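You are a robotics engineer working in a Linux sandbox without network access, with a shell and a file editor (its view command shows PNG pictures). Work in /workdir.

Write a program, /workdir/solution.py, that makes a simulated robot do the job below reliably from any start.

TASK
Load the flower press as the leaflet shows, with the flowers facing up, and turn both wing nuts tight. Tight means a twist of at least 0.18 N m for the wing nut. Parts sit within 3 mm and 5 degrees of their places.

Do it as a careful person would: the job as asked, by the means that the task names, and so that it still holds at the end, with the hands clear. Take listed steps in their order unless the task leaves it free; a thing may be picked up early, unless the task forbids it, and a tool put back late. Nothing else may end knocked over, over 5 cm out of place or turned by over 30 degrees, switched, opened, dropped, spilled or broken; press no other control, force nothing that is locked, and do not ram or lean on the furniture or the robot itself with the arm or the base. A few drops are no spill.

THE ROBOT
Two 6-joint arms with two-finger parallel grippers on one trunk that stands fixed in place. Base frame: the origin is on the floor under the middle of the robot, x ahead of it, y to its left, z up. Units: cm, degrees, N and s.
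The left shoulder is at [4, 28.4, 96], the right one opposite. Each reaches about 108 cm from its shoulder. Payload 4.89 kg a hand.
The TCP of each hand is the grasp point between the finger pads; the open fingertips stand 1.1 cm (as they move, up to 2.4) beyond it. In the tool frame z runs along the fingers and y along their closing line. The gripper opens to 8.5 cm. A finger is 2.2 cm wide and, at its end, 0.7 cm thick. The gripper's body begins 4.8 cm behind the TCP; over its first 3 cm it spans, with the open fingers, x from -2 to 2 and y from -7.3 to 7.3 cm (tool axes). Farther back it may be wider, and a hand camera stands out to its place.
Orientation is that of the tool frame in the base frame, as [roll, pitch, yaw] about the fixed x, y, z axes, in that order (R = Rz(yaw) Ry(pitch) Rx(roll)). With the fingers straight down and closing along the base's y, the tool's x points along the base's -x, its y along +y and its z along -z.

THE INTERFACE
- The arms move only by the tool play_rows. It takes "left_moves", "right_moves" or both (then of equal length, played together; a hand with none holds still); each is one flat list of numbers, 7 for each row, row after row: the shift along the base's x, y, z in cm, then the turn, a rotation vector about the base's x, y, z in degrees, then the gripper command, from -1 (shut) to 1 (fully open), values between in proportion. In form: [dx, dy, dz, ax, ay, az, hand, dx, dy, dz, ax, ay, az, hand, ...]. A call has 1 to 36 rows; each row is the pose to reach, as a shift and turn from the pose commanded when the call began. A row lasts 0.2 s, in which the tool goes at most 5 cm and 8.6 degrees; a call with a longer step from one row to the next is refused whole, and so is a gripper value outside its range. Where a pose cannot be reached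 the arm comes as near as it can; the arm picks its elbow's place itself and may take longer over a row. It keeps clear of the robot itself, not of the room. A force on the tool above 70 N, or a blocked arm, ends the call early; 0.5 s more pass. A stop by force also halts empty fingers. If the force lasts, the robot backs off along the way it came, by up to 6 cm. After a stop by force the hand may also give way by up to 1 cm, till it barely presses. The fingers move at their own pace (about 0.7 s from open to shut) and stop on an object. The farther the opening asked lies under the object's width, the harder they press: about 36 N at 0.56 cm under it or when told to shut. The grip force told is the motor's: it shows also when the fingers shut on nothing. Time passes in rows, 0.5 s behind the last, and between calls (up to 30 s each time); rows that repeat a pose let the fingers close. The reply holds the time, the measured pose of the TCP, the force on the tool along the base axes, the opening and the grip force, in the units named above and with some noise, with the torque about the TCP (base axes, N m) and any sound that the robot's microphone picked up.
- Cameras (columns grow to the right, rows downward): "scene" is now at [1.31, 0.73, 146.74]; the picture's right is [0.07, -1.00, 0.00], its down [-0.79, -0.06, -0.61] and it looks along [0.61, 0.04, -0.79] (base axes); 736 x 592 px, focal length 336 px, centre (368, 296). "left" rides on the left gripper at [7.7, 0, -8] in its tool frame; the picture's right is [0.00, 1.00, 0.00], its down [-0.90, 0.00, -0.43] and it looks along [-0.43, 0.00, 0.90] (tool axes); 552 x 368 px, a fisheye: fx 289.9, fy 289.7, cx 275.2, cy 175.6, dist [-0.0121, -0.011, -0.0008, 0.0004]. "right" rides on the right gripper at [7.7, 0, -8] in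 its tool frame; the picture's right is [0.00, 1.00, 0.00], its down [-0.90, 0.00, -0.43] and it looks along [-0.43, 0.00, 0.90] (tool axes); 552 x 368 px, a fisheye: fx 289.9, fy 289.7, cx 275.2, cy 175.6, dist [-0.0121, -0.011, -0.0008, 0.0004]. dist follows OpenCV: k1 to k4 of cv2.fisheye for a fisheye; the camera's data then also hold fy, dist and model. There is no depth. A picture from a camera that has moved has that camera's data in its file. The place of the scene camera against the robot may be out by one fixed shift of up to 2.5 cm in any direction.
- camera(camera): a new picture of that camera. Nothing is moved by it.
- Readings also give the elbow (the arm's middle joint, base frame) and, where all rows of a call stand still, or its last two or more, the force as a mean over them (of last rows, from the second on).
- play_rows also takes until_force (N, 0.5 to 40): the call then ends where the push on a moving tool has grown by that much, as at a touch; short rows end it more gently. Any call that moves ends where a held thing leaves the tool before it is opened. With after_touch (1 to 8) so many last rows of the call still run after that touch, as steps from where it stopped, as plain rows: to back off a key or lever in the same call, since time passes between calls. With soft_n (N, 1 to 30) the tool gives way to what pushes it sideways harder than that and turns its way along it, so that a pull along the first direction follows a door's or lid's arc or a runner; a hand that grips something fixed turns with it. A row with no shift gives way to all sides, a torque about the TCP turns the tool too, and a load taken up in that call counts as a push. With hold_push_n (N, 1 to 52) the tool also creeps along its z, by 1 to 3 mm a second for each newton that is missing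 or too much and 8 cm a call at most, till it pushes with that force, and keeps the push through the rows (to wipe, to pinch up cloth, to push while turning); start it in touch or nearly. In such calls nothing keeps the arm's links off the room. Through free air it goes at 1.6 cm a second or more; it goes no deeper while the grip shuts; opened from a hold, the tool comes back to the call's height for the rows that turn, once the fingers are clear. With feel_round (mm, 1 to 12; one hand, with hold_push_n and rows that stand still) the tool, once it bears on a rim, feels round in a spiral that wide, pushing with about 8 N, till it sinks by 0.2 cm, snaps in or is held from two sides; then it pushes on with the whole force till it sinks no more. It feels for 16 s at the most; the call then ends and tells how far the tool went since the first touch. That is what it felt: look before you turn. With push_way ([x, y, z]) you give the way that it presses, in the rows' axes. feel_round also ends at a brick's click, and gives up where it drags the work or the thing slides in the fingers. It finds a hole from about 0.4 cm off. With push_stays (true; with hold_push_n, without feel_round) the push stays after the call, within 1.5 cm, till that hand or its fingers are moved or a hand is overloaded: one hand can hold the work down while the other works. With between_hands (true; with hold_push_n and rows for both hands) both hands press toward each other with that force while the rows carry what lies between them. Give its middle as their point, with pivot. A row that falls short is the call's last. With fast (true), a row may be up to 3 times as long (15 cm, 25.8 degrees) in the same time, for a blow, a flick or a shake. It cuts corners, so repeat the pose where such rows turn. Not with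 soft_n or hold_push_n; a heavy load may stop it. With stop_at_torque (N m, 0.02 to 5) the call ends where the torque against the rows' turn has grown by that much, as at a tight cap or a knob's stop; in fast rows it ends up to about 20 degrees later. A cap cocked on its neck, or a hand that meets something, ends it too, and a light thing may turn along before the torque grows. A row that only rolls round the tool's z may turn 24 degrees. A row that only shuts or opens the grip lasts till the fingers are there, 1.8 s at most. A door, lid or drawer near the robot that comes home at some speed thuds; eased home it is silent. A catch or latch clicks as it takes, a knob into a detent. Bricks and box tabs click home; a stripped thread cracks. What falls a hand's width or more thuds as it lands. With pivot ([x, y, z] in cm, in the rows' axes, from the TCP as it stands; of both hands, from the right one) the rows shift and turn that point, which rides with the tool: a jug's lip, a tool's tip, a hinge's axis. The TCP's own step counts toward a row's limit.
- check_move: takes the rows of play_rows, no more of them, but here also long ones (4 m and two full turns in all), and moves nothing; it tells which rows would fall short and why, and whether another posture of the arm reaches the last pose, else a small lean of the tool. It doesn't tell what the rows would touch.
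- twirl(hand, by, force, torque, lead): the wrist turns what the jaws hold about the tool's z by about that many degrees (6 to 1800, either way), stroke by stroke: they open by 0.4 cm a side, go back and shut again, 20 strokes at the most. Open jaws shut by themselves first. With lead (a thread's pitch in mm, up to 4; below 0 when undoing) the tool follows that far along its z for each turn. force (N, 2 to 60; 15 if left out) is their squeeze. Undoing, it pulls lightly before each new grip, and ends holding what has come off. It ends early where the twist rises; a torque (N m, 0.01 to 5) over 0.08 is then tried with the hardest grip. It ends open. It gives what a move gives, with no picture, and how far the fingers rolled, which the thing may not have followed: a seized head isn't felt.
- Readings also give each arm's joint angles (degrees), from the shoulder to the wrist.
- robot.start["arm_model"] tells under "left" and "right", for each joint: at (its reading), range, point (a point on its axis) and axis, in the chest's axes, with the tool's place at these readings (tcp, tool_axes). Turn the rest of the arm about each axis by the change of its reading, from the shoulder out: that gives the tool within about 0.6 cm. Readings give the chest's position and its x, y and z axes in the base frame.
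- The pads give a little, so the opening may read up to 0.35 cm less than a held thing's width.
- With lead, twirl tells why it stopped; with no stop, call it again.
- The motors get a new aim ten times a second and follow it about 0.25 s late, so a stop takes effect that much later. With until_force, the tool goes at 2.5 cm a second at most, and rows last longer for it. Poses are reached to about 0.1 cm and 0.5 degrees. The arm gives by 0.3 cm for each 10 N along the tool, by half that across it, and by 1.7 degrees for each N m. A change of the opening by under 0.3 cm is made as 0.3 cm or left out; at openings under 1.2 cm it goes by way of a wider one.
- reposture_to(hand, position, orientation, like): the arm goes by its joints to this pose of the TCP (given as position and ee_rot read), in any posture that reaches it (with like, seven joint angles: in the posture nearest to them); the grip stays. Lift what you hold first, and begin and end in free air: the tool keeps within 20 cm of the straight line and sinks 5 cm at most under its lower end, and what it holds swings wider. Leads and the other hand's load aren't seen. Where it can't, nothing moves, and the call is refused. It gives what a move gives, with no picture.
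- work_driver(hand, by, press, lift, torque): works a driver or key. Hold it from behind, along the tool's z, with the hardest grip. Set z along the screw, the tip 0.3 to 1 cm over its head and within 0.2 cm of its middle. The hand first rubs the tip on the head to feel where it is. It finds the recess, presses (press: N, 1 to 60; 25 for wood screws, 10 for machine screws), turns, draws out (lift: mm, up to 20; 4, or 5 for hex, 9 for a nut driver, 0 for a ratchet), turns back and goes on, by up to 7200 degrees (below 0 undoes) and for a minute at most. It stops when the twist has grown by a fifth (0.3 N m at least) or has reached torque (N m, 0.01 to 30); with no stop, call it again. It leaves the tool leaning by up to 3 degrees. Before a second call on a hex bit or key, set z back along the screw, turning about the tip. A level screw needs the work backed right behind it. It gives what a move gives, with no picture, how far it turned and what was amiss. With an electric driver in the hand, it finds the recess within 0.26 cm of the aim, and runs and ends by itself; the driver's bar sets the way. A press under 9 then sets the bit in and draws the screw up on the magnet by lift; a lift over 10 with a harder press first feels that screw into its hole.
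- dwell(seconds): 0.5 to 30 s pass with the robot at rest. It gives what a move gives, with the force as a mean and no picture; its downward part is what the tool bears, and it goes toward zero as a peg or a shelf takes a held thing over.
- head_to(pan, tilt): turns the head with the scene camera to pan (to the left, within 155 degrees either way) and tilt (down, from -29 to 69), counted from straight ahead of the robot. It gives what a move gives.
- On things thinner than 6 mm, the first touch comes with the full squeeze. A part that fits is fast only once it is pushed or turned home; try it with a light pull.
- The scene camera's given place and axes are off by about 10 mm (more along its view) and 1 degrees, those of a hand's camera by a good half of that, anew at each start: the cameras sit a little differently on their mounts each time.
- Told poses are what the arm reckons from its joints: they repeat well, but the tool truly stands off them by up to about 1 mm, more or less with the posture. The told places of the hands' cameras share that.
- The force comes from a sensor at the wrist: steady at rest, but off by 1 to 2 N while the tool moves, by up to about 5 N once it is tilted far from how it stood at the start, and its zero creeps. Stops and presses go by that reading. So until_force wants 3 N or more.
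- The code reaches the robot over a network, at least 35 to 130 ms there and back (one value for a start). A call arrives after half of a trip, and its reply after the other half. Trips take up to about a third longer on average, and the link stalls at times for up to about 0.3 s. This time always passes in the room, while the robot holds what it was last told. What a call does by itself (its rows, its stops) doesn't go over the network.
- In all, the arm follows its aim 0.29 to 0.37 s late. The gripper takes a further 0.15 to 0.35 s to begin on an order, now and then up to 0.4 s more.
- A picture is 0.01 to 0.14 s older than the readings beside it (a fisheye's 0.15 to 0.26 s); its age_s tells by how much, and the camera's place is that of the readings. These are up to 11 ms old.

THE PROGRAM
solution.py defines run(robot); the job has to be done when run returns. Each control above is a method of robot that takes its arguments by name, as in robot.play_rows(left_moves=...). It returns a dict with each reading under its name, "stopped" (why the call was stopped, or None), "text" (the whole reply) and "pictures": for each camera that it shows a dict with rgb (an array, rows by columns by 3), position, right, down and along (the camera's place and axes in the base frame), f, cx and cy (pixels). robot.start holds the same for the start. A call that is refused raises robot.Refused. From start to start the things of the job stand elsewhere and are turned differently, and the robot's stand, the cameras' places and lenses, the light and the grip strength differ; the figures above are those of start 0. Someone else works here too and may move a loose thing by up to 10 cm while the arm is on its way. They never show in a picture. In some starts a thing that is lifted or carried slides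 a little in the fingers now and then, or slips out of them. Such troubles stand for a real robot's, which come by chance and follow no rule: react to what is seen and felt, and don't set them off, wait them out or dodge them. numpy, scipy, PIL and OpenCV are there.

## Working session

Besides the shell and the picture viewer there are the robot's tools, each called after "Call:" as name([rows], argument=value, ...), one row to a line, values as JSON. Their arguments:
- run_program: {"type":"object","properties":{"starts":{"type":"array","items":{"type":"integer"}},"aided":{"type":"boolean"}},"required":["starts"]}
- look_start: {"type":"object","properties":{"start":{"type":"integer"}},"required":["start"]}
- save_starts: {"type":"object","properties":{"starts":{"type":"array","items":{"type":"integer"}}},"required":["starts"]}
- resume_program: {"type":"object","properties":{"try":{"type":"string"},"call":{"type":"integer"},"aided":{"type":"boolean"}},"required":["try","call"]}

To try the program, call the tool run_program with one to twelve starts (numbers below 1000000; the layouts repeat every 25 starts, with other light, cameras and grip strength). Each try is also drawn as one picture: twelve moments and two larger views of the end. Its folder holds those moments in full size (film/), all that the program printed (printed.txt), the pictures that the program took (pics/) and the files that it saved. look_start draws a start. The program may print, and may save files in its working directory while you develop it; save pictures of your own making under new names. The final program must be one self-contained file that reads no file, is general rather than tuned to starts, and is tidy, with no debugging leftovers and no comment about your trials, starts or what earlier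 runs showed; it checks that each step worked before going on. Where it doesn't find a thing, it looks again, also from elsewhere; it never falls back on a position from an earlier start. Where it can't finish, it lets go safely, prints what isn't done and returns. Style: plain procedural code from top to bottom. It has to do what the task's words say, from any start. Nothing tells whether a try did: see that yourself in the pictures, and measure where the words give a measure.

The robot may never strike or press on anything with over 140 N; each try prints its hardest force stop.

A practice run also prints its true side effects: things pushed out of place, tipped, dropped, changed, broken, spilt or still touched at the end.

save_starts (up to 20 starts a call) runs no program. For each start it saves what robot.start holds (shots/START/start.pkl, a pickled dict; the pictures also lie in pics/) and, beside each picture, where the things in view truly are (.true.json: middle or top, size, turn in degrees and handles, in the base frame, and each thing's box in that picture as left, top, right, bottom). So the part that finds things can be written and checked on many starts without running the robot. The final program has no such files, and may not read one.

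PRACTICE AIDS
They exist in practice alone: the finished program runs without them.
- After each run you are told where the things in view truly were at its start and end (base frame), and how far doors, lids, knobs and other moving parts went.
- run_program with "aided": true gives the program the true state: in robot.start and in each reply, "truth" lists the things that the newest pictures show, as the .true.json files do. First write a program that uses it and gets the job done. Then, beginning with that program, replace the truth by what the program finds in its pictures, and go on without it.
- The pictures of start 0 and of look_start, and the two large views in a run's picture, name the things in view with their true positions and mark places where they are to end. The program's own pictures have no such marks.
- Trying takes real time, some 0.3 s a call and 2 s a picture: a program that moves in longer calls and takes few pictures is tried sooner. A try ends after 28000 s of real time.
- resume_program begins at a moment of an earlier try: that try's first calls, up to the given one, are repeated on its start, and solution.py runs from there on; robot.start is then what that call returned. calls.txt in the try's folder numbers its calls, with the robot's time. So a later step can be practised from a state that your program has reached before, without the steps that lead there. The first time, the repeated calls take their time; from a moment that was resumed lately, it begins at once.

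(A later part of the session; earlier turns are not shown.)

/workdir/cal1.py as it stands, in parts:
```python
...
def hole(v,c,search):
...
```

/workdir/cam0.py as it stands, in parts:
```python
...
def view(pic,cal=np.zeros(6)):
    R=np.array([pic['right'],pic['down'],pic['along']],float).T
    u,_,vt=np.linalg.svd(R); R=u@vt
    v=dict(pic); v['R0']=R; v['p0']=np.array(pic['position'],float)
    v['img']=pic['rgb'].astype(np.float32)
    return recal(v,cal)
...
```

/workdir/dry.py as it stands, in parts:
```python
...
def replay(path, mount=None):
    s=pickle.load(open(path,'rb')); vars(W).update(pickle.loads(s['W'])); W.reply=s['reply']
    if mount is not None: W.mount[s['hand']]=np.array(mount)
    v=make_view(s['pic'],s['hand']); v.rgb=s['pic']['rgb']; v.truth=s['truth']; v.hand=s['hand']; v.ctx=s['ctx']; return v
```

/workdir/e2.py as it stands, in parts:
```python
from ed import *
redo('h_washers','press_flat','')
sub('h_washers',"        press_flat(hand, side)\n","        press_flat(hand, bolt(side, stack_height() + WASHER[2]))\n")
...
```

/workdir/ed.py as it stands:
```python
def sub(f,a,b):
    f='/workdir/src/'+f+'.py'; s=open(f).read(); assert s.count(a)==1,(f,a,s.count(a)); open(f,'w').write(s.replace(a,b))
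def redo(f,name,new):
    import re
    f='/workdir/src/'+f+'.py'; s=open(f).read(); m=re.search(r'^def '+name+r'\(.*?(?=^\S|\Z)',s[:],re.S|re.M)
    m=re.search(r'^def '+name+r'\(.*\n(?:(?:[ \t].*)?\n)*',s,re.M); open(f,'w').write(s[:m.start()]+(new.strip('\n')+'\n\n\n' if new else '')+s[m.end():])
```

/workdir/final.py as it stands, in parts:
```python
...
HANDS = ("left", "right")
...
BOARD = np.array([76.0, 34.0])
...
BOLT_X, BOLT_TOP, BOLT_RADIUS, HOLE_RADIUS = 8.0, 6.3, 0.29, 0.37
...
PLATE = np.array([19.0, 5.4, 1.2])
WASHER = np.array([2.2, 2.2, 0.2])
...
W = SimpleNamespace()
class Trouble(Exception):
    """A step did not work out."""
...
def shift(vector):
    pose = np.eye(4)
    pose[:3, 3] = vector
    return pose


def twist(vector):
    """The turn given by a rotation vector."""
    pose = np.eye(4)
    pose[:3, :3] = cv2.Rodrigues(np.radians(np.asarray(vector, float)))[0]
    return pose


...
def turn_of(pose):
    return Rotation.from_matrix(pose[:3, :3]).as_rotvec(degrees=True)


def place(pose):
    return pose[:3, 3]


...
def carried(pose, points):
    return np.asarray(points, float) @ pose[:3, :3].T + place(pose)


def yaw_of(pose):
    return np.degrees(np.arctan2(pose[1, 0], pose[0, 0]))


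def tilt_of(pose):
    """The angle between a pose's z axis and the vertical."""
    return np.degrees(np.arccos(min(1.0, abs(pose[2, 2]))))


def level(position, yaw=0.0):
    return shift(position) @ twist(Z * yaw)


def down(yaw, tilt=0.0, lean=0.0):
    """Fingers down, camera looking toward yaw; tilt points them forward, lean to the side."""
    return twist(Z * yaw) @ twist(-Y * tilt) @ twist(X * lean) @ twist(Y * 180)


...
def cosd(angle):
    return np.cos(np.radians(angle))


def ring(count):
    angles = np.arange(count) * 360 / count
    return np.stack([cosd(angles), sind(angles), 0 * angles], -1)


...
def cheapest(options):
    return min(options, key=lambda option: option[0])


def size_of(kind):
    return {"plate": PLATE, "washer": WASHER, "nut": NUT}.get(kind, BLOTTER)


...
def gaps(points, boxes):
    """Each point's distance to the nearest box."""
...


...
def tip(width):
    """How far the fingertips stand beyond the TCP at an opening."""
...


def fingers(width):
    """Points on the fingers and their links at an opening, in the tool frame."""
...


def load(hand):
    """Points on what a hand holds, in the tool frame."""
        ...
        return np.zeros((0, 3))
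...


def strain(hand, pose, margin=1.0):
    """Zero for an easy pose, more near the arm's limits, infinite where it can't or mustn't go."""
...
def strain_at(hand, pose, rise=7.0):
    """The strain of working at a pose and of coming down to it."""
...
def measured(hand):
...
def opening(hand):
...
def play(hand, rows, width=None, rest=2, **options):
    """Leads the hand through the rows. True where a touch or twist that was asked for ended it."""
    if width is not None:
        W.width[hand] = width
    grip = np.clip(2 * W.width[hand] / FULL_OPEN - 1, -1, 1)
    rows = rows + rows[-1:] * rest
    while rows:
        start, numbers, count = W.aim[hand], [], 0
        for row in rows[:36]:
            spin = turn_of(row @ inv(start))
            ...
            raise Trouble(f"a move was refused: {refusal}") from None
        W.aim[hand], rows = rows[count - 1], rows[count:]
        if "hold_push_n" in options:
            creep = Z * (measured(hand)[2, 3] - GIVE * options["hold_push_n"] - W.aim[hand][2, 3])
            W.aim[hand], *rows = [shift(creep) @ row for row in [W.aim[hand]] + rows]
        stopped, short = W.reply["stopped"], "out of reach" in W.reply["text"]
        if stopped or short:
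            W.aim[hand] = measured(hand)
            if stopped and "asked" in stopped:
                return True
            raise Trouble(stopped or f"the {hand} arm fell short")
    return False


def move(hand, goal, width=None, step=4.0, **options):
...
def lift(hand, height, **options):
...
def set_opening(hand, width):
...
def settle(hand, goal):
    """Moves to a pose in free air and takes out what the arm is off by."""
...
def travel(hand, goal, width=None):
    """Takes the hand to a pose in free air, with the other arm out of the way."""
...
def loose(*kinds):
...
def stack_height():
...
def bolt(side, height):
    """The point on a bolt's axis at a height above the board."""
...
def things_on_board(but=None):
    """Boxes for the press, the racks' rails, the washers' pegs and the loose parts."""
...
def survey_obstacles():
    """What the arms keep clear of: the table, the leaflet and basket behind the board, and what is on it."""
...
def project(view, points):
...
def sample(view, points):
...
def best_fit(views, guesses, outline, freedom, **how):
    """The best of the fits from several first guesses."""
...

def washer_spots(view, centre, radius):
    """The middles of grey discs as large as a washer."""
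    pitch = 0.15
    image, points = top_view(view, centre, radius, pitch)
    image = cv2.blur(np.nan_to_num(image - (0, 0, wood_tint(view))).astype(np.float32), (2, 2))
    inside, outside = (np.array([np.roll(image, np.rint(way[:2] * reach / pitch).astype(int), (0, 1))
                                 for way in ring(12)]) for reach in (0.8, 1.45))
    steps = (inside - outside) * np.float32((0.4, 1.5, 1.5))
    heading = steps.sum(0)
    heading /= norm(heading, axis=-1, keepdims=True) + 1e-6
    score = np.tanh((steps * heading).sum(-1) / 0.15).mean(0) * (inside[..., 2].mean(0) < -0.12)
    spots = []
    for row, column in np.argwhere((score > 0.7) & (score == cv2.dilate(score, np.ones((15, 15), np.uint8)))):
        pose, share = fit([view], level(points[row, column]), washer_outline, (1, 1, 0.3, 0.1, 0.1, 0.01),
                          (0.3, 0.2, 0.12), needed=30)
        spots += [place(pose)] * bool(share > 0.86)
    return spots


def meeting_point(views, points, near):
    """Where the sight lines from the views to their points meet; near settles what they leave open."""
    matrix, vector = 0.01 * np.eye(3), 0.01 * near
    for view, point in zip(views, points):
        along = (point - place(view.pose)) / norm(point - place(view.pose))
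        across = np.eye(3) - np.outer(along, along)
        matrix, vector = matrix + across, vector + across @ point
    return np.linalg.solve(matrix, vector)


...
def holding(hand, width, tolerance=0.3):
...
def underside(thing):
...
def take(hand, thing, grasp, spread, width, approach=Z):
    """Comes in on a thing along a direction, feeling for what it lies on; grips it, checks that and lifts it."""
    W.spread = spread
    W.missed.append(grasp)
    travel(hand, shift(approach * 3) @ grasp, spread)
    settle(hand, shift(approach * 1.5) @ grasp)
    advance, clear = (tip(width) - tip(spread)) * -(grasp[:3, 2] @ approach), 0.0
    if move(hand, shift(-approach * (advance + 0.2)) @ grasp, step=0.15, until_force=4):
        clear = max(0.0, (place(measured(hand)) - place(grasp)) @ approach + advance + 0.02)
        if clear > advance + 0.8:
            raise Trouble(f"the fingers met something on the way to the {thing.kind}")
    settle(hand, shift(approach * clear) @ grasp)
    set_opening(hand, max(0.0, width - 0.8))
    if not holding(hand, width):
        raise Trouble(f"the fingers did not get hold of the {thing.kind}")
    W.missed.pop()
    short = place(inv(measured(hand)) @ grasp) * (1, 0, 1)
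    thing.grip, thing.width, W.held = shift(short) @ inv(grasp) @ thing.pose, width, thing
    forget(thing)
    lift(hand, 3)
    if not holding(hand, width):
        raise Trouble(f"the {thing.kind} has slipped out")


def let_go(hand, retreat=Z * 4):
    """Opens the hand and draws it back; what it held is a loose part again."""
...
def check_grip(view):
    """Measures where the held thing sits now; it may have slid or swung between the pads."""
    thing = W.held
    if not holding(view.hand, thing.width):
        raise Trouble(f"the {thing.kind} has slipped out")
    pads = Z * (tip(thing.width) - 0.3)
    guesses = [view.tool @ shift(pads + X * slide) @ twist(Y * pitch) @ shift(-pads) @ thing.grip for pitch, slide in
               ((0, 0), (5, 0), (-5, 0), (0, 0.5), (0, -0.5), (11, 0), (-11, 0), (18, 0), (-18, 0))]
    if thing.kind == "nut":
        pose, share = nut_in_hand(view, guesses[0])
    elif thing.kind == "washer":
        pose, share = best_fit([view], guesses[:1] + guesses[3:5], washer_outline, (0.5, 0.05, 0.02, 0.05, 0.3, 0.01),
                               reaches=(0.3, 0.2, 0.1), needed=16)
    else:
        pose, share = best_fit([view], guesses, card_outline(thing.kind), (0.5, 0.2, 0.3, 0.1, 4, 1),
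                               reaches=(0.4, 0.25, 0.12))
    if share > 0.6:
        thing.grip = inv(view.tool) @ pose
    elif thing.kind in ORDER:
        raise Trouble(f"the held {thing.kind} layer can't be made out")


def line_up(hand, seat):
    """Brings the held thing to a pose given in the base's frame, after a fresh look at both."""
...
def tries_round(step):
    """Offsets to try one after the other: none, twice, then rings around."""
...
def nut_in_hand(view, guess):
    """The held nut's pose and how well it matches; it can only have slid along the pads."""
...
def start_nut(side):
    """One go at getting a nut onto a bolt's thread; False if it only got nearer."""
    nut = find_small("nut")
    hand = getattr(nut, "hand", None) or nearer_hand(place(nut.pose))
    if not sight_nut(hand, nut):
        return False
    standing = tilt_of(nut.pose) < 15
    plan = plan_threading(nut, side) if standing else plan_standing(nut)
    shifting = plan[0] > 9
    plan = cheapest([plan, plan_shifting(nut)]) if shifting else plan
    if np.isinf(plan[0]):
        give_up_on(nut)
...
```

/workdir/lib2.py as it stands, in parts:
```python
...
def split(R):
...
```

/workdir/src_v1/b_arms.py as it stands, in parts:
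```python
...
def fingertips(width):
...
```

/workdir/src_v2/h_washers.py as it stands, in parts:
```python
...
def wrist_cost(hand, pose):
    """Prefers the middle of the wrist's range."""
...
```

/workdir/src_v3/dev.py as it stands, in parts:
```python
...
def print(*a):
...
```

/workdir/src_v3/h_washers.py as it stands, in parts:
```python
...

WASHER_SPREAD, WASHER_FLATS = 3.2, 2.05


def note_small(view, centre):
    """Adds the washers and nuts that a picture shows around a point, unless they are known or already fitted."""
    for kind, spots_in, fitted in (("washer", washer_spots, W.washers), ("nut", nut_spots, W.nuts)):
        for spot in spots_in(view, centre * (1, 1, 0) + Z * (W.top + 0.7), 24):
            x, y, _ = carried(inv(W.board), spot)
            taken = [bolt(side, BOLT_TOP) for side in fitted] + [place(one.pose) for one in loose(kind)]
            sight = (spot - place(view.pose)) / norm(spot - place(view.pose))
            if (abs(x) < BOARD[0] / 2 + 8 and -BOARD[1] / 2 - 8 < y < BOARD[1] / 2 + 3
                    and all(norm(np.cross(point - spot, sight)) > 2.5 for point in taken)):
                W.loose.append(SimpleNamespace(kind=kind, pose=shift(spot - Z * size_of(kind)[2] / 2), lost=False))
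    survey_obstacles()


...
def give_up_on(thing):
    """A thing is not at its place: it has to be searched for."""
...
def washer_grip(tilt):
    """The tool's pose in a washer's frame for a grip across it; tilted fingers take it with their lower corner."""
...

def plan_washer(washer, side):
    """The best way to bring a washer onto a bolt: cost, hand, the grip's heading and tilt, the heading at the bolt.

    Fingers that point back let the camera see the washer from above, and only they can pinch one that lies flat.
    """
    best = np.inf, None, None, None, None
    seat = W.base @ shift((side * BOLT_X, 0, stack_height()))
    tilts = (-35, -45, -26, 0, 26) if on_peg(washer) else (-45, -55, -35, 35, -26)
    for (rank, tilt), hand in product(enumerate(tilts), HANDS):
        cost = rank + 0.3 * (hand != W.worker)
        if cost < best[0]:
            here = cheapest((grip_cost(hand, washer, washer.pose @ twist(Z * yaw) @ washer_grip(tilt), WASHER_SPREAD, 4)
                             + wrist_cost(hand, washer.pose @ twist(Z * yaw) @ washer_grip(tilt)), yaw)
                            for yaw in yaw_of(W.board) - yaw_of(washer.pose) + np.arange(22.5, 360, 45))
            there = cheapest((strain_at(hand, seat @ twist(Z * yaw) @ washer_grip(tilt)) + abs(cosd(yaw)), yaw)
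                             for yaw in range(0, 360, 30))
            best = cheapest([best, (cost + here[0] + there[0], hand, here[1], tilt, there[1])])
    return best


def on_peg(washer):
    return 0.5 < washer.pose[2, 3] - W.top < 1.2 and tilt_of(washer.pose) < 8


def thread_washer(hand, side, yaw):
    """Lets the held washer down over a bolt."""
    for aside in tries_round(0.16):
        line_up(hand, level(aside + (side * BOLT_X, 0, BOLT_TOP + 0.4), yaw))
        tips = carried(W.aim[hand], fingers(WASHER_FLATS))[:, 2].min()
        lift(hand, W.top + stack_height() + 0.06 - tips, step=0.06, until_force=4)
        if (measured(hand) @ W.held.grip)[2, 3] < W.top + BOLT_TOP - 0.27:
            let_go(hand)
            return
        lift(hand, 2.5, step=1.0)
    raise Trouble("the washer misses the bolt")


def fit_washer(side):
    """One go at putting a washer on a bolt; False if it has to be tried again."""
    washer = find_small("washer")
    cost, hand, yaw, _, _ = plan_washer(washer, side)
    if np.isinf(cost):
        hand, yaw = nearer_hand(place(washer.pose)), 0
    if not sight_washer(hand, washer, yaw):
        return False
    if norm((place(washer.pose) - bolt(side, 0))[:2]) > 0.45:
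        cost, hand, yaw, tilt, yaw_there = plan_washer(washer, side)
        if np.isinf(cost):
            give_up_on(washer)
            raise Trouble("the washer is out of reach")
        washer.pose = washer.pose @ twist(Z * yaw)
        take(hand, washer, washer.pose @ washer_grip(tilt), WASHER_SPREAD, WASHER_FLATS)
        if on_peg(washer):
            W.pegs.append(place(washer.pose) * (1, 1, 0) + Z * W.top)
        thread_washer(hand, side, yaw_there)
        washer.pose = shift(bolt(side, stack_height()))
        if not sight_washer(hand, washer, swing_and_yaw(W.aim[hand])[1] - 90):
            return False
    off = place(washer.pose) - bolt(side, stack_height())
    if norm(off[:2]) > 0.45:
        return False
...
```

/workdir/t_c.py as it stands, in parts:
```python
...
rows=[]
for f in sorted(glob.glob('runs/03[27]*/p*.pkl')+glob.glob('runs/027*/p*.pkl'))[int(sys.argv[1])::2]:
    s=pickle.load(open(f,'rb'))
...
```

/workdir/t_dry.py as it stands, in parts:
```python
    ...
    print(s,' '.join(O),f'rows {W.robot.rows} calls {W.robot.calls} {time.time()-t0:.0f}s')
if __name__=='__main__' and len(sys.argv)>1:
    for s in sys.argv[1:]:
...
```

```bash
cd /workdir; grep -c . runs/032_start106/printed.txt; grep -n -i "slip\|left the tool\|Trying" runs/032_start106/printed.txt | cut -c1-250; grep -n -B6 -A6 "left the tool" runs/032_start106/printed.txt | cut -c1-220 | head -70; grep -l "left the tool" runs/*/printed.txt runs/*/log.txt | wc -l
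```

```text
105
21:[121 p33] STOP stopped in row 5 (left hand): the held thing left the tool; the commanded pose is now the measured one
22:Trying again: stopped in row 5 (left hand): the held thing left the tool; the commanded pose is now the measured one
37:[177 p43] STOP stopped in row 6 (left hand): the held thing left the tool; the commanded pose is now the measured one
38:Trying again: stopped in row 6 (left hand): the held thing left the tool; the commanded pose is now the measured one
69:Trying again: the fingers met something on the way to the washer
73:Trying again: the fingers met something on the way to the washer
77:Trying again: the fingers met something on the way to the washer
81:Trying again: the fingers did not get hold of the washer
85:Trying again: the fingers met something on the way to the washer
15-[99 p29] take right blue w5.4 f38.5 tilt 8 q[16.0, 70.0, 0.0, 31.0, 104.0, 97.0, 61.0]
16-[101 p30] check_grip blue d[0.07, 0.01, 0.03] [0.0, -0.4, 0.2] world [73.64, 8.16, 83.9] y-119.54 t7.6 T[73.6, 8.1, 84.1] y-119.0 t8
17-[106 p31] check_grip blue d[0.02, 0.0, -0.02] [-0.0, 0.2, -0.1] world [76.69, 13.65, 80.28] y-29.47 t0.2 T[76.7, 13.6, 80.5] y-29.0 t1
18-[111 p32] load_layer blue -> True at 320.7
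19-[114 p33] sight_card left plain True [41.03, 17.63, 75.9] y-45.07 t0.0 T[41.0, 17.7, 76.2] y-45.0 t0
20-[120 p33] take left plain w5.4 f30.4 tilt 0 q[17.0, 13.0, 0.0, 133.0, 146.0, 90.0, 152.0]
21:[121 p33] STOP stopped in row 5 (left hand): the held thing left the tool; the commanded pose is now the measured one
22:Trying again: stopped in row 5 (left hand): the held thing left the tool; the commanded pose is now the measured one
23-[124 p33] recover recovered
24-[127 p34] search_card plain [41.07, 17.37, 75.76] y-48.37 t0.0
25-[130 p35] sight_card left plain True [41.1, 17.38, 75.88] y-48.20 t0.0 T[41.1, 17.4, 76.2] y-48.0 t0
26-[135 p35] take left plain w5.4 f29.9 tilt 0 q[18.0, 14.0, 0.0, 133.0, 146.0, 90.0, 149.0]
27-[138 p36] check_grip plain d[-0.03, -0.01, -0.25] [0.0, -2.0, -0.1] world [73.56, 8.12, 84.28] y60.75 t1.7 T[73.6, 8.1, 84.3] y61.0 t0
28-[143 p37] check_grip plain d[0.01, 0.02, -0.14] [0.0, -0.6, -0.0] world [76.76, 13.59, 80.31] y-29.63 t0.6 T[76.8, 13.6, 80.3] y-30.0 t2
--
31-[156 p39] take left yellow w5.4 f30.0 tilt 0 q[-8.0, 22.0, 0.0, 119.0, 141.0, 90.0, -53.0]
32-[158 p40] check_grip yellow d[0.05, 0.0, -0.4] [-0.0, -2.8, 0.1] world [73.77, 8.16, 84.42] y-119.72 t2.5 T[73.7, 8.2, 84.4] y-120.0 t0
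33-[162 p41] check_grip yellow d[0.01, -0.02, 0.04] [-0.0, 1.4, 0.1] world [76.75, 13.58, 80.16] y-29.57 t1.4 T[76.8, 13.6, 80.2] y-29.0 t3
34-[167 p42] load_layer yellow -> True at 454.9
35-[170 p43] sight_card left plain True [96.29, -1.99, 75.98] y-45.07 t0.0 T[96.3, -2.0, 76.3] y-45.0 t0
36-[176 p43] take left plain w5.4 f37.6 tilt 20 q[15.0, 72.0, 0.0, 31.0, 120.0, 80.0, 152.0]
37:[177 p43] STOP stopped in row 6 (left hand): the held thing left the tool; the commanded pose is now the measured one
38:Trying again: stopped in row 6 (left hand): the held thing left the tool; the commanded pose is now the measured one
39-[180 p43] recover recovered
40-[183 p44] search_card plain [93.37, -0.46, 75.86] y-54.68 t0.0
41-[185 p45] sight_card left plain True [93.42, -0.49, 75.93] y-54.81 t0.0 T[93.4, -0.4, 76.3] y-55.0 t0
42-[192 p45] take left plain w5.4 f37.7 tilt 16 q[15.0, 73.0, 0.0, 26.0, 112.0, 80.0, -39.0]
43-[194 p46] check_grip plain d[0.18, -0.0, -0.11] [-0.0, -0.4, 0.0] world [73.66, 8.28, 83.89] y-119.18 t15.7 T[73.5, 8.1, 84.1] y-119.0 t16
44-[200 p47] check_grip plain d[-0.18, 0.01, 0.04] [-0.0, 0.2, -0.1] world [73.59, 8.22, 83.85] y-119.09 t16.5 T[73.6, 8.2, 84.1] y-119.0 t17
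21
```

```bash
cd /workdir; sed -n 58,105p runs/032_start106/printed.txt | cut -c1-200
```

```text
[254 p59] fit_washer -1 -> True at 648.8
[254 p59] find_small [('washer', [81.7, -22.5, 75.5]), ('nut', [63.1, 3.8, 74.7]), ('nut', [62.7, 8.9, 74.7])]
[258 p61] sight_washer right True [81.69, -22.31, 75.72] y0.00 t0.0 T[81.7, -22.3, 75.9] y-45.0 t0
[263 p61] take right washer w1.99 f39.2 tilt 0 q[5.0, 50.0, 0.0, 68.0, 118.0, 90.0, -17.0]
[265 p62] check_grip washer d[-0.01, 0.0, 0.0] [-0.0, 0.1, 0.0] world [74.14, 9.03, 83.75] y-119.40 t0.4 T[74.1, 9.1, 83.9] y173.0 t0
[271 p63] check_grip washer d[0.01, 0.0, 0.0] [0.0, 0.1, -0.0] world [74.15, 9.01, 83.75] y-119.40 t0.2 T[74.1, 9.0, 83.9] y173.0 t0
[276 p63] thread_washer done T[69.8, 17.6, 81.1] y171.0 t33
[281 p65] sight_washer right True [69.81, 17.52, 81.02] y-0.36 t14.1 T[69.8, 17.6, 81.1] y171.0 t33
[281 p65] fit_washer 1 -> False at 706.1
[281 p65] find_small [('nut', [63.1, 3.8, 74.7]), ('nut', [62.7, 8.9, 74.7]), ('washer', [69.8, 17.5, 81.0])]
[287 p67] sight_washer left True [69.75, 17.51, 80.94] y-4.49 t30.1 T[69.8, 17.6, 81.1] y171.0 t33
Trying again: the fingers met something on the way to the washer
[295 p67] recover recovered
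[295 p67] find_small [('nut', [63.1, 3.8, 74.7]), ('nut', [62.7, 8.9, 74.7]), ('washer', [69.7, 17.5, 80.9])]
[299 p69] sight_washer left True [69.74, 17.5, 81.0] y16.59 t31.7 T[69.8, 17.6, 81.1] y171.0 t32
Trying again: the fingers met something on the way to the washer
[305 p69] recover recovered
[305 p69] find_small [('nut', [63.1, 3.8, 74.7]), ('nut', [62.7, 8.9, 74.7]), ('washer', [69.7, 17.5, 81.0])]
[309 p71] sight_washer left True [69.75, 17.51, 81.0] y-5.25 t31.3 T[69.8, 17.6, 81.1] y171.0 t32
Trying again: the fingers met something on the way to the washer
[316 p71] recover recovered
[316 p71] find_small [('nut', [63.1, 3.8, 74.7]), ('nut', [62.7, 8.9, 74.7]), ('washer', [69.7, 17.5, 81.0])]
[320 p73] sight_washer left True [69.76, 17.51, 80.96] y-24.61 t31.6 T[69.8, 17.6, 81.1] y171.0 t32
Trying again: the fingers did not get hold of the washer
[329 p73] recover recovered
[329 p73] find_small [('nut', [63.1, 3.8, 74.7]), ('nut', [62.7, 8.9, 74.7]), ('washer', [69.8, 17.5, 81.0])]
[333 p75] sight_washer left True [69.7, 17.5, 80.39] y43.17 t11.7 T[69.7, 17.5, 80.5] y175.0 t0
Trying again: the fingers met something on the way to the washer
[340 p75] recover recovered
[340 p75] find_small [('nut', [63.1, 3.8, 74.7]), ('nut', [62.7, 8.9, 74.7]), ('washer', [69.7, 17.5, 80.4])]
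[344 p77] sight_washer left True [69.73, 17.48, 80.4] y0.00 t0.0 T[69.7, 17.5, 80.5] y175.0 t0
[344 p77] fit_washer 1 -> True at 842.2
[344 p77] find_small [('nut', [63.1, 3.8, 74.7]), ('nut', [62.7, 8.9, 74.7])]
[352 p80] nut_pose [63.4, 9.05, 75.63] y-67.74 t89.4 mid[62.54, 8.69, 75.64] roll -17 q0.95 T[62.5, 8.7, 75.7] y-68.0 t90
[352 p80] plan_standing 0.9 left goal [64.48, -4.86, 75.21] y0.00 t22.0
[357 p80] take left nut w0.96 f29.5 tilt 19 q[26.0, 34.0, 0.0, 102.0, 142.0, 108.0, 18.0]
[362 p80] start_nut -1 -> False at 886.1
[362 p80] find_small [('nut', [63.1, 3.8, 74.7]), ('nut', [64.5, -4.9, 74.9])]
[370 p83] nut_pose [64.53, -4.87, 74.9] y-2.04 t0.0 mid[64.53, -4.87, 75.84] roll 0 q0.96 T[64.5, -4.8, 75.9] y-1.0 t0
[370 p83] plan_threading (np.float64(0.3574545466345577), 'left', -22.5)
[375 p83] take left nut w1.4 f30.1 tilt 0 q[28.0, 46.0, 0.0, 76.0, 122.0, 90.0, 4.0]
[377 p84] nut_in_hand q0.91
[377 p84] check_grip nut d[0.04, 0.0, -0.0] [-0.0, -0.0, -0.0] world [79.33, 18.21, 82.99] y83.20 t0.2 T[79.3, 18.2, 84.0] y83.0 t0
[380 p84] upward_force 0.3 z84.48 nut [83.71, 9.67, 81.76] y97.60 t0.2
[386 p84] upward_force -2.9 z83.93 nut [83.68, 9.68, 81.21] y-87.40 t0.2
[389 p84] start_nut -1 -> True at 949.1
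Stopped: end of test. Not done: starting a nut, running a nut down, starting a nut, running a nut down, tightening a nut, tightening a nut, tightening a nut.
[390 p84] real time 1937 cpu 79
```

```bash
cd /workdir; cat > e3.py <<'EOF'
from ed import *
sub('b_arms','''            if stopped and "asked" in stopped:''','''            if stopped and ("asked" in stopped or "feel_round" in options):''')
sub('b_arms','''True where a touch or twist that was asked for ended it."""''','''True where a touch, twist or feeling that was asked for ended it."""''')
redo('f_grip','grip_cost','''
def room_at(points, thing):
    """How far each point is from all that stands higher than a thing lies, up to 5 cm."""
    standing = [(pose, half) for pose, half in things_on_board(but=thing)
                if pose[2, 3] + np.abs(pose[2, :3]) @ half > underside(thing) + 0.3]
    return np.minimum(gaps(points, standing), 5) if standing else np.full(len(points), 5.0)


def grip_cost(hand, thing, grasp, spread, rise=7.0):
    """How hard a grasp is for the arm, how tight for the open fingers, and whether it has failed before."""
    cost = strain_at(hand, grasp, rise)
    if np.isinf(cost):
        return cost
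    room = room_at(np.vstack([carried(grasp @ shift(-Z * back), fingers(spread)) for back in (0, 1.5, 3)]), thing).min()
    failed = sum(norm(place(grasp) - place(one)) < 1 and norm(turn_of(inv(one) @ grasp)) < 12 for one in W.missed)
    return cost + 3 * failed + 3 * max(0, 0.7 - room) if room > 0.15 else np.inf
''')
sub('f_grip','''    settle(hand, shift(approach * clear) @ grasp)
    set_opening(hand, max(0.0, width - 0.8))
''','''    if clear and thing.kind == "washer":
        # Only tips that bear on the ground catch so low a rim; a light pinch shows if they have ridden over it.
        lift(hand, -0.1)
        set_opening(hand, width - 0.15)
        if opening(hand) < width - 0.06:
            raise Trouble("the fingers slid over the washer")
    else:
        settle(hand, shift(approach * clear) @ grasp)
    set_opening(hand, max(0.0, width - 0.8))
''')
sub('f_grip','''    pads = Z * (tip(thing.width) - 0.3)
    guesses = [view.tool @ shift(pads + X * slide) @ twist(Y * pitch) @ shift(-pads) @ thing.grip for pitch, slide in
               ((0, 0), (5, 0), (-5, 0), (0, 0.5), (0, -0.5), (11, 0), (-11, 0), (18, 0), (-18, 0))]
    if thing.kind == "nut":
        pose, share = nut_in_hand(view, guesses[0])
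    elif thing.kind == "washer":
        pose, share = best_fit([view], guesses[:1] + guesses[3:5], washer_outline, (0.5, 0.05, 0.02, 0.05, 0.3, 0.01),
                               reaches=(0.3, 0.2, 0.1), needed=16)
    else:
''','''    if thing.kind == "nut":
        pose, share = nut_in_hand(view, view.tool @ thing.grip)
    elif thing.kind == "washer":
        pose, share = best_fit([view], [view.tool @ thing.grip @ shift(X * slide) for slide in (0, 0.4, -0.4)],
                               washer_outline, (0.5, 0.05, 0.02, 0.05, 0.3, 0.01), reaches=(0.3, 0.2, 0.1), needed=16)
    else:
        pads = Z * (tip(thing.width) - 0.3)
        guesses = [view.tool @ shift(pads + X * slide) @ twist(Y * pitch) @ shift(-pads) @ thing.grip for pitch, slide in
                   ((0, 0), (5, 0), (-5, 0), (0, 0.5), (0, -0.5), (11, 0), (-11, 0), (18, 0), (-18, 0))]
''')
sub('h_washers','WASHER_SPREAD, WASHER_FLATS = 3.2, 2.05','WASHER_SPREAD, WASHER_FLATS = 3.0, 2.05')
redo('h_washers','note_small','''
def small_spots(view, spots_in, centre):
    """Where a picture shows small parts: on top of the press, and on or beside the board around a point."""
    on_press = spots_in(view, carried(W.base, Z * (stack_height() + 0.4)), 12)
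    on_board = spots_in(view, centre * (1, 1, 0) + Z * (W.top + 0.7), 24)
    return ([spot for spot in on_press if all(np.abs(carried(inv(W.base), spot)[:2]) < PLATE[:2] / 2 + 0.3)]
            + [spot for spot in on_board if all(np.abs(carried(inv(W.board), spot)[:2] + (0, 2.5)) < BOARD / 2 + (8, 5.5))])


def note_small(view, centre):
    """Adds the washers and nuts that a picture shows around a point, unless they are known or already fitted."""
    for kind, spots_in, fitted in (("washer", washer_spots, W.washers), ("nut", nut_spots, W.nuts)):
        for spot in small_spots(view, spots_in, centre):
            taken = [bolt(side, BOLT_TOP) for side in fitted] + [place(one.pose) for one in loose(kind)]
            sight = (spot - place(view.pose)) / norm(spot - place(view.pose))
            if all(norm(np.cross(point - spot, sight)) > 2.5 for point in taken):
                W.loose.append(SimpleNamespace(kind=kind, pose=shift(spot - Z * size_of(kind)[2] / 2), lost=False, hand=None))
    survey_obstacles()
''')
sub('i_nuts','getattr(nut, "hand", None) or','nut.hand or')
redo('h_washers','plan_washer','''
def on_peg(washer):
    return 0.5 < washer.pose[2, 3] - W.top < 1.2 and tilt_of(washer.pose) < 8


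def misses_at(washer):
    return sum(norm((place(grasp) - place(washer.pose))[:2]) < 5 for grasp in W.missed)


def plan_washer(washer, side):
    """The best way to bring a washer onto a bolt: cost, hand, the grip's heading and tilt, the heading at the bolt.

    Fingers that point back let the camera see the washer from above, and only tilted ones can pinch one that lies flat.
    The rim holds best at every 45 degrees, so each miss moves the headings on by a third of that.
    """
    def cost_here(yaw):
        grasp = washer.pose @ twist(Z * yaw) @ washer_grip(tilt)
        return grip_cost(hand, washer, grasp, WASHER_SPREAD, 4) + wrist_cost(hand, grasp) + 8 * abs(grasp[2, 1])

    best = np.inf, None, None, None, None
    seat = W.base @ shift((side * BOLT_X, 0, stack_height()))
    yaws = yaw_of(W.board) - yaw_of(washer.pose) + np.arange(22.5, 360, 45) + 15 * misses_at(washer) * (not on_peg(washer))
    tilts = (-35, -45, -26, 0, 26) if on_peg(washer) else (-45, -33, -55, -22, 33, 45)
    for (rank, tilt), hand in product(enumerate(tilts), HANDS):
        cost = rank + 0.3 * (hand != W.worker)
        if cost < best[0]:
            here = cheapest((cost_here(yaw), yaw) for yaw in yaws)
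            there = cheapest((strain_at(hand, seat @ twist(Z * yaw) @ washer_grip(tilt)) + abs(cosd(yaw)), yaw)
                             for yaw in range(0, 360, 30))
            best = cheapest([best, (cost + here[0] + there[0], hand, here[1], tilt, there[1])])
    return best


def drag_clear(washer):
    """Draws a washer that can't be gripped where it lies to a freer place, under the shut fingertips."""
    top, plans = place(washer.pose) + Z * WASHER[2], []
    for hand, yaw, way in product(HANDS, range(0, 360, 45), ring(12)):
        pose = shift(top + 0.4 * way + Z * tip(0.0)) @ down(yaw)
        cost = norm(top + 4 * way - place(W.base)) / 2 - room_at(top + np.outer((1, 2.5, 4), way), washer).sum()
        plans.append((cost + grip_cost(hand, washer, pose, 0.0, 4) + strain(hand, shift(4 * way) @ pose), hand, pose, way))
    cost, hand, pose, way = cheapest(plans)
    if np.isinf(cost):
        give_up_on(washer)
        raise Trouble("the washer is out of reach")
    W.missed.append(pose)
    travel(hand, shift(Z * 3) @ pose, 0.0)
    settle(hand, shift(Z * 1.5) @ pose)
    if move(hand, shift(-Z * 0.6) @ pose, step=0.15, until_force=4):
        move(hand, shift(4 * way) @ W.aim[hand], step=0.4, hold_push_n=5)
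        washer.pose = shift(4 * way) @ washer.pose
    lift(hand, 4)
''')
import re
f='/workdir/src/h_washers.py'; s=open(f).read()
a='''def on_peg(washer):
    return 0.5 < washer.pose[2, 3] - W.top < 1.2 and tilt_of(washer.pose) < 8


def thread_washer'''
assert s.count(a)==1; open(f,'w').write(s.replace(a,'def thread_washer'))
redo('h_washers','thread_washer','''
def thread_washer(hand, side, yaw):
    """Lets the held washer down over a bolt; where it meets the bolt's end, the hand feels round for the hole."""
    def threaded():
        return (measured(hand) @ W.held.grip)[2, 3] < W.top + BOLT_TOP - 0.27

    for aside in tries_round(0.2)[:6]:
        line_up(hand, level(aside + (side * BOLT_X, 0, BOLT_TOP + 0.4), yaw))
        tips = carried(W.aim[hand], fingers(WASHER_FLATS))[:, 2].min()
        if lift(hand, W.top + stack_height() + 0.06 - tips, step=0.06, until_force=4) and not threaded():
            play(hand, [W.aim[hand]], rest=1, hold_push_n=4, feel_round=3, push_way=[0, 0, -1])
        if threaded() or not holding(hand, WASHER_FLATS):
            let_go(hand)
            return
        lift(hand, 2.5, step=1.0)
    raise Trouble("the washer misses the bolt")
''')
sub('h_washers','''        if np.isinf(cost):
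            give_up_on(washer)
            raise Trouble("the washer is out of reach")
        washer.pose = washer.pose @ twist(Z * yaw)
''','''        if cost > 12 or (misses_at(washer) % 7 == 6 and not on_peg(washer)):
            drag_clear(washer)
            return False
        washer.pose = washer.pose @ twist(Z * yaw)
''')
sub('z_run','goes=14','goes=20')
EOF
python e3.py && ./build.sh && cat t_m.py t_g.py | head -60
```

```text
1889 final.py
exec(open('dry.py').read())
import glob
ims=[]
for a in sys.argv[1:]:
    run,n=a.split(':'); f=sorted(glob.glob(f'runs/*_start{run}/p{int(n):03d}.pkl'))[-1]; v=replay(f); K=1.5
    im=v.rgb[...,::-1].copy(); m=np.isnan(v.tint[...,0]).astype(np.uint8)
    im=cv2.resize(np.clip(im.astype(float)*1.3+10,0,255).astype(np.uint8),None,fx=K,fy=K,interpolation=cv2.INTER_CUBIC); m=cv2.resize(m,None,fx=K,fy=K,interpolation=cv2.INTER_NEAREST)
    cv2.drawContours(im,cv2.findContours(m,cv2.RETR_LIST,cv2.CHAIN_APPROX_NONE)[0],-1,(0,0,255),1)
    ims.append(im)
while len(ims)%2: ims.append(ims[0]*0)
cv2.imwrite('m.png',np.vstack([np.hstack(ims[i:i+2]) for i in range(0,len(ims),2)]))
exec(open('dry.py').read())
import glob
if len(sys.argv)>1: exec(open(sys.argv[1]).read())
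rows=[]
for f in sorted(glob.glob('runs/032*/p*.pkl')+glob.glob('runs/027_start18/p*.pkl')):
    s=pickle.load(open(f,'rb'))
    if 'thread_card' not in s['ctx']: continue
    v=replay(f); g=W.held.grip
    try: check_grip(v)
    except Trouble as e: print(f,e); continue
    r=W.held.grip; p=v.tool@r; t=min([t for t in v.truth if 'blotter' in t['name'] or 'plate' in t['name']],key=lambda t:norm(np.array(t['centre'])-place(p)))
    c=carried(p,Z*size_of(W.held.kind)[2]/2); e=carried(inv(p),t['centre'])-Z*size_of(W.held.kind)[2]/2; et=tilt_of(p)-t['tilt']
    rows.append([*e,et])
    if abs(e[0])>.12 or abs(e[2])>.25 or abs(et)>1.2: print(f[5:],W.held.kind,'sight_base' in s['ctx'],e.round(2),round(tilt_of(p),1),t['tilt'])
rows=np.array(rows); print(len(rows),rows.mean(0).round(2),rows.std(0).round(2))
```

```bash
cd /workdir; cat > t_ws.py <<'EOF'
exec(open('dry.py').read())
import glob
from multiprocessing import Pool
src=open('final.py').read()
i=src.index('def washer_spots'); j=src.index('def meeting_point'); base_src=src[i:j]
variants={'old':base_src,'t8':base_src.replace('(1, 1, 0.3, 0.1, 0.1, 0.01)','(1, 1, 0.3, 8, 8, 0.01)'),
 't8s.6':base_src.replace('(1, 1, 0.3, 0.1, 0.1, 0.01)','(1, 1, 0.3, 8, 8, 0.01)').replace('score > 0.7','score > 0.55')}
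def one(f):
    s=pickle.load(open(f,'rb'))
    if not s['truth'] or s['ctx'][-1:]!=['find_small']: return None
    v=replay(f); out={}
    if not hasattr(W,'board'): return None
    tr=[t for t in v.truth if t['name']=='washer']
    centre=place(v.pose)+v.tool[:3,2]*0
    for k,code in variants.items():
        g={}; exec(code,globals(),g); sp=small_spots(v,g['washer_spots'],place(v.pose))
        def d(spot,t):
            sight=(spot-place(v.pose))/norm(spot-place(v.pose)); return norm(np.cross(np.array(t['centre'])-spot,sight))
        fp=[np.round(carried(inv(W.board),p),1).tolist() for p in sp if all(d(p,t)>1 for t in tr)]
        vis=[t for t in tr if norm((np.array(t['centre'])-place(v.pose))[:2])<22 and np.isfinite(sample(v,np.array([t['centre']])+ring(8)*1.3)).all()]
        fn=[(np.round(carried(inv(W.board),t['centre']),1).tolist(),t['tilt']) for t in vis if all(d(p,t)>1 for p in sp)]
        out[k]=(len(vis),fp,fn)
    return f,out
if __name__=='__main__':
    fs=sorted(glob.glob('runs/03[2-7]*/p*.pkl')+glob.glob('runs/027*/p*.pkl'))
    res=[r for r in Pool(8).map(one,fs) if r]
    for k in variants:
        print(k,len(res),'vis',sum(o[k][0] for f,o in res),'fp',sum(len(o[k][1]) for f,o in res),'fn',sum(len(o[k][2]) for f,o in res))
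        for f,o in res:
            if o[k][1] or o[k][2]: print('   ',f[5:],o[k][1:])
EOF
nproc; time python t_ws.py 2>&1 | cut -c1-200 | head -90
```

```text
2
old 262 vis 175 fp 1 fn 29
    037_start200/p096.pkl ([], [([7.0, 1.0, 0.2], 0)])
    037_start200/p097.pkl ([[-1.2, -24.3, 0.7]], [])
    037_start200/p136.pkl ([], [([7.0, 1.0, 0.2], 0)])
    037_start206/p074.pkl ([], [([12.4, 15.2, 0.2], 0)])
    037_start206/p089.pkl ([], [([12.4, 15.2, 0.2], 0)])
    037_start206/p103.pkl ([], [([12.4, 15.2, 0.2], 0)])
    037_start206/p113.pkl ([], [([12.4, 15.2, 0.2], 0)])
    037_start206/p123.pkl ([], [([12.4, 15.2, 0.2], 0)])
    037_start206/p133.pkl ([], [([12.4, 15.2, 0.2], 0)])
    037_start206/p143.pkl ([], [([12.4, 15.2, 0.2], 0)])
    037_start206/p153.pkl ([], [([12.4, 15.2, 0.2], 0)])
    037_start206/p163.pkl ([], [([12.4, 15.2, 0.2], 0)])
    037_start206/p173.pkl ([], [([12.4, 15.2, 0.2], 0)])
    037_start206/p183.pkl ([], [([12.4, 15.2, 0.2], 0)])
    037_start206/p193.pkl ([], [([12.4, 15.2, 0.2], 0)])
    037_start209/p085.pkl ([], [([-2.8, 12.4, 6.1], 148)])
    037_start209/p092.pkl ([], [([-3.1, 12.4, 6.1], 153), ([-1.6, 12.5, 6.3], 44)])
    037_start209/p095.pkl ([], [([-3.1, 12.4, 6.1], 153), ([-1.6, 12.5, 6.3], 44)])
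    037_start209/p102.pkl ([], [([-3.1, 12.4, 6.1], 153), ([-1.6, 12.5, 6.3], 44)])
    037_start209/p109.pkl ([], [([-3.1, 12.4, 6.1], 153), ([-1.6, 12.5, 6.3], 44)])
    037_start209/p116.pkl ([], [([-3.1, 12.4, 6.1], 153), ([-1.6, 12.5, 6.3], 44)])
    037_start209/p123.pkl ([], [([-3.1, 12.4, 6.1], 153), ([-1.6, 12.5, 6.3], 44)])
    037_start209/p130.pkl ([], [([-3.1, 12.4, 6.1], 153), ([-1.6, 12.5, 6.3], 44)])
t8 262 vis 175 fp 2 fn 30
    037_start200/p118.pkl ([[-25.9, -20.9, 0.6]], [])
    037_start200/p128.pkl ([[-31.9, -20.9, 0.6]], [])
    037_start200/p136.pkl ([], [([7.0, 1.0, 0.2], 0)])
    037_start200/p146.pkl ([], [([7.0, 1.0, 0.2], 0)])
    037_start206/p074.pkl ([], [([12.4, 15.2, 0.2], 0)])
    037_start206/p089.pkl ([], [([12.4, 15.2, 0.2], 0)])
    037_start206/p103.pkl ([], [([12.4, 15.2, 0.2], 0)])
    037_start206/p113.pkl ([], [([12.4, 15.2, 0.2], 0)])
    037_start206/p123.pkl ([], [([12.4, 15.2, 0.2], 0)])
    037_start206/p133.pkl ([], [([12.4, 15.2, 0.2], 0)])
    037_start206/p143.pkl ([], [([12.4, 15.2, 0.2], 0)])
    037_start206/p153.pkl ([], [([12.4, 15.2, 0.2], 0)])
    037_start206/p163.pkl ([], [([12.4, 15.2, 0.2], 0)])
    037_start206/p173.pkl ([], [([12.4, 15.2, 0.2], 0)])
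    037_start206/p183.pkl ([], [([12.4, 15.2, 0.2], 0)])
    037_start206/p193.pkl ([], [([12.4, 15.2, 0.2], 0)])
    037_start209/p066.pkl ([], [([0.9, 0.8, 0.2], 180)])
    037_start209/p085.pkl ([], [([-2.8, 12.4, 6.1], 148)])
    037_start209/p092.pkl ([], [([-3.1, 12.4, 6.1], 153), ([-1.6, 12.5, 6.3], 44)])
    037_start209/p095.pkl ([], [([-3.1, 12.4, 6.1], 153), ([-1.6, 12.5, 6.3], 44)])
    037_start209/p102.pkl ([], [([-3.1, 12.4, 6.1], 153), ([-1.6, 12.5, 6.3], 44)])
    037_start209/p109.pkl ([], [([-3.1, 12.4, 6.1], 153), ([-1.6, 12.5, 6.3], 44)])
    037_start209/p116.pkl ([], [([-3.1, 12.4, 6.1], 153), ([-1.6, 12.5, 6.3], 44)])
    037_start209/p123.pkl ([], [([-3.1, 12.4, 6.1], 153), ([-1.6, 12.5, 6.3], 44)])
    037_start209/p130.pkl ([], [([-3.1, 12.4, 6.1], 153), ([-1.6, 12.5, 6.3], 44)])
t8s.6 262 vis 175 fp 12 fn 30
    032_start102/p050.pkl ([[-2.4, -23.8, 0.7]], [])
    032_start103/p058.pkl ([[-0.2, -16.0, 0.6]], [])
    037_start200/p087.pkl ([[-8.1, -21.7, 0.6]], [])
    037_start200/p088.pkl ([[-23.7, -22.7, 0.7]], [])
    037_start200/p118.pkl ([[-25.9, -20.9, 0.6]], [])
    037_start200/p128.pkl ([[-31.9, -20.9, 0.6]], [])
    037_start200/p136.pkl ([], [([7.0, 1.0, 0.2], 0)])
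    037_start200/p146.pkl ([], [([7.0, 1.0, 0.2], 0)])
    037_start200/p147.pkl ([[-8.0, -21.6, 0.6]], [])
    037_start200/p148.pkl ([[-25.8, -21.1, 0.7]], [])
    037_start200/p158.pkl ([[-21.2, -23.8, 0.7], [-33.5, -20.8, 0.7]], [])
    037_start200/p174.pkl ([[7.9, -22.4, 0.8]], [])
    037_start206/p074.pkl ([], [([12.4, 15.2, 0.2], 0)])
    037_start206/p089.pkl ([], [([12.4, 15.2, 0.2], 0)])
    037_start206/p103.pkl ([], [([12.4, 15.2, 0.2], 0)])
    037_start206/p113.pkl ([], [([12.4, 15.2, 0.2], 0)])
    037_start206/p123.pkl ([], [([12.4, 15.2, 0.2], 0)])
    037_start206/p133.pkl ([], [([12.4, 15.2, 0.2], 0)])
    037_start206/p143.pkl ([], [([12.4, 15.2, 0.2], 0)])
    037_start206/p153.pkl ([], [([12.4, 15.2, 0.2], 0)])
    037_start206/p163.pkl ([], [([12.4, 15.2, 0.2], 0)])
    037_start206/p173.pkl ([], [([12.4, 15.2, 0.2], 0)])
    037_start206/p183.pkl ([], [([12.4, 15.2, 0.2], 0)])
    037_start206/p193.pkl ([], [([12.4, 15.2, 0.2], 0)])
    037_start209/p066.pkl ([], [([0.9, 0.8, 0.2], 180)])
    037_start209/p069.pkl ([[2.0, -23.4, 0.7]], [])
    037_start209/p085.pkl ([], [([-2.8, 12.4, 6.1], 148)])
    037_start209/p092.pkl ([], [([-3.1, 12.4, 6.1], 153), ([-1.6, 12.5, 6.3], 44)])
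    037_start209/p095.pkl ([], [([-3.1, 12.4, 6.1], 153), ([-1.6, 12.5, 6.3], 44)])
    037_start209/p102.pkl ([], [([-3.1, 12.4, 6.1], 153), ([-1.6, 12.5, 6.3], 44)])
    037_start209/p109.pkl ([], [([-3.1, 12.4, 6.1], 153), ([-1.6, 12.5, 6.3], 44)])
    037_start209/p116.pkl ([], [([-3.1, 12.4, 6.1], 153), ([-1.6, 12.5, 6.3], 44)])
    037_start209/p123.pkl ([], [([-3.1, 12.4, 6.1], 153), ([-1.6, 12.5, 6.3], 44)])
    037_start209/p130.pkl ([], [([-3.1, 12.4, 6.1], 153), ([-1.6, 12.5, 6.3], 44)])
real	1m24.821s
user	2m30.801s
sys	0m12.015s
```

```bash
cd /workdir; cat > t_cr.py <<'EOF'
# t_cr.py NAME run:pic ... crops round true things
exec(open('dry.py').read())
import glob
ims=[]
for a in sys.argv[2:]:
    run,n=a.split(':'); f=sorted(glob.glob(f'runs/*_start{run}/p{int(n):03d}.pkl'))[-1]; v=replay(f)
    for t in v.truth:
        if t['name']==sys.argv[1].replace('_',' '):
            u,w=project(v,np.array(t['centre'])).astype(int); h=int(4*v.focal[0]/norm(t['centre']-place(v.pose)))
            im=v.rgb[...,::-1].copy(); im[np.isnan(v.tint[...,0]),2]|=64
            c=cv2.getRectSubPix(im,(2*h,2*h),(float(u),float(w))); c=cv2.resize(c,(260,260),interpolation=cv2.INTER_CUBIC)
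            cv2.putText(c,f"{a} t{t['tilt']}",(3,12),0,.45,(0,255,0)); ims.append(c)
while len(ims)%5: ims.append(ims[0]*0)
cv2.imwrite('m.png',np.vstack([np.hstack(ims[i:i+5]) for i in range(0,len(ims),5)]))
EOF
python t_cr.py washer 209:85 209:92 209:66 200:136 206:74 209:83 209:84
```

```text
(no output)
```

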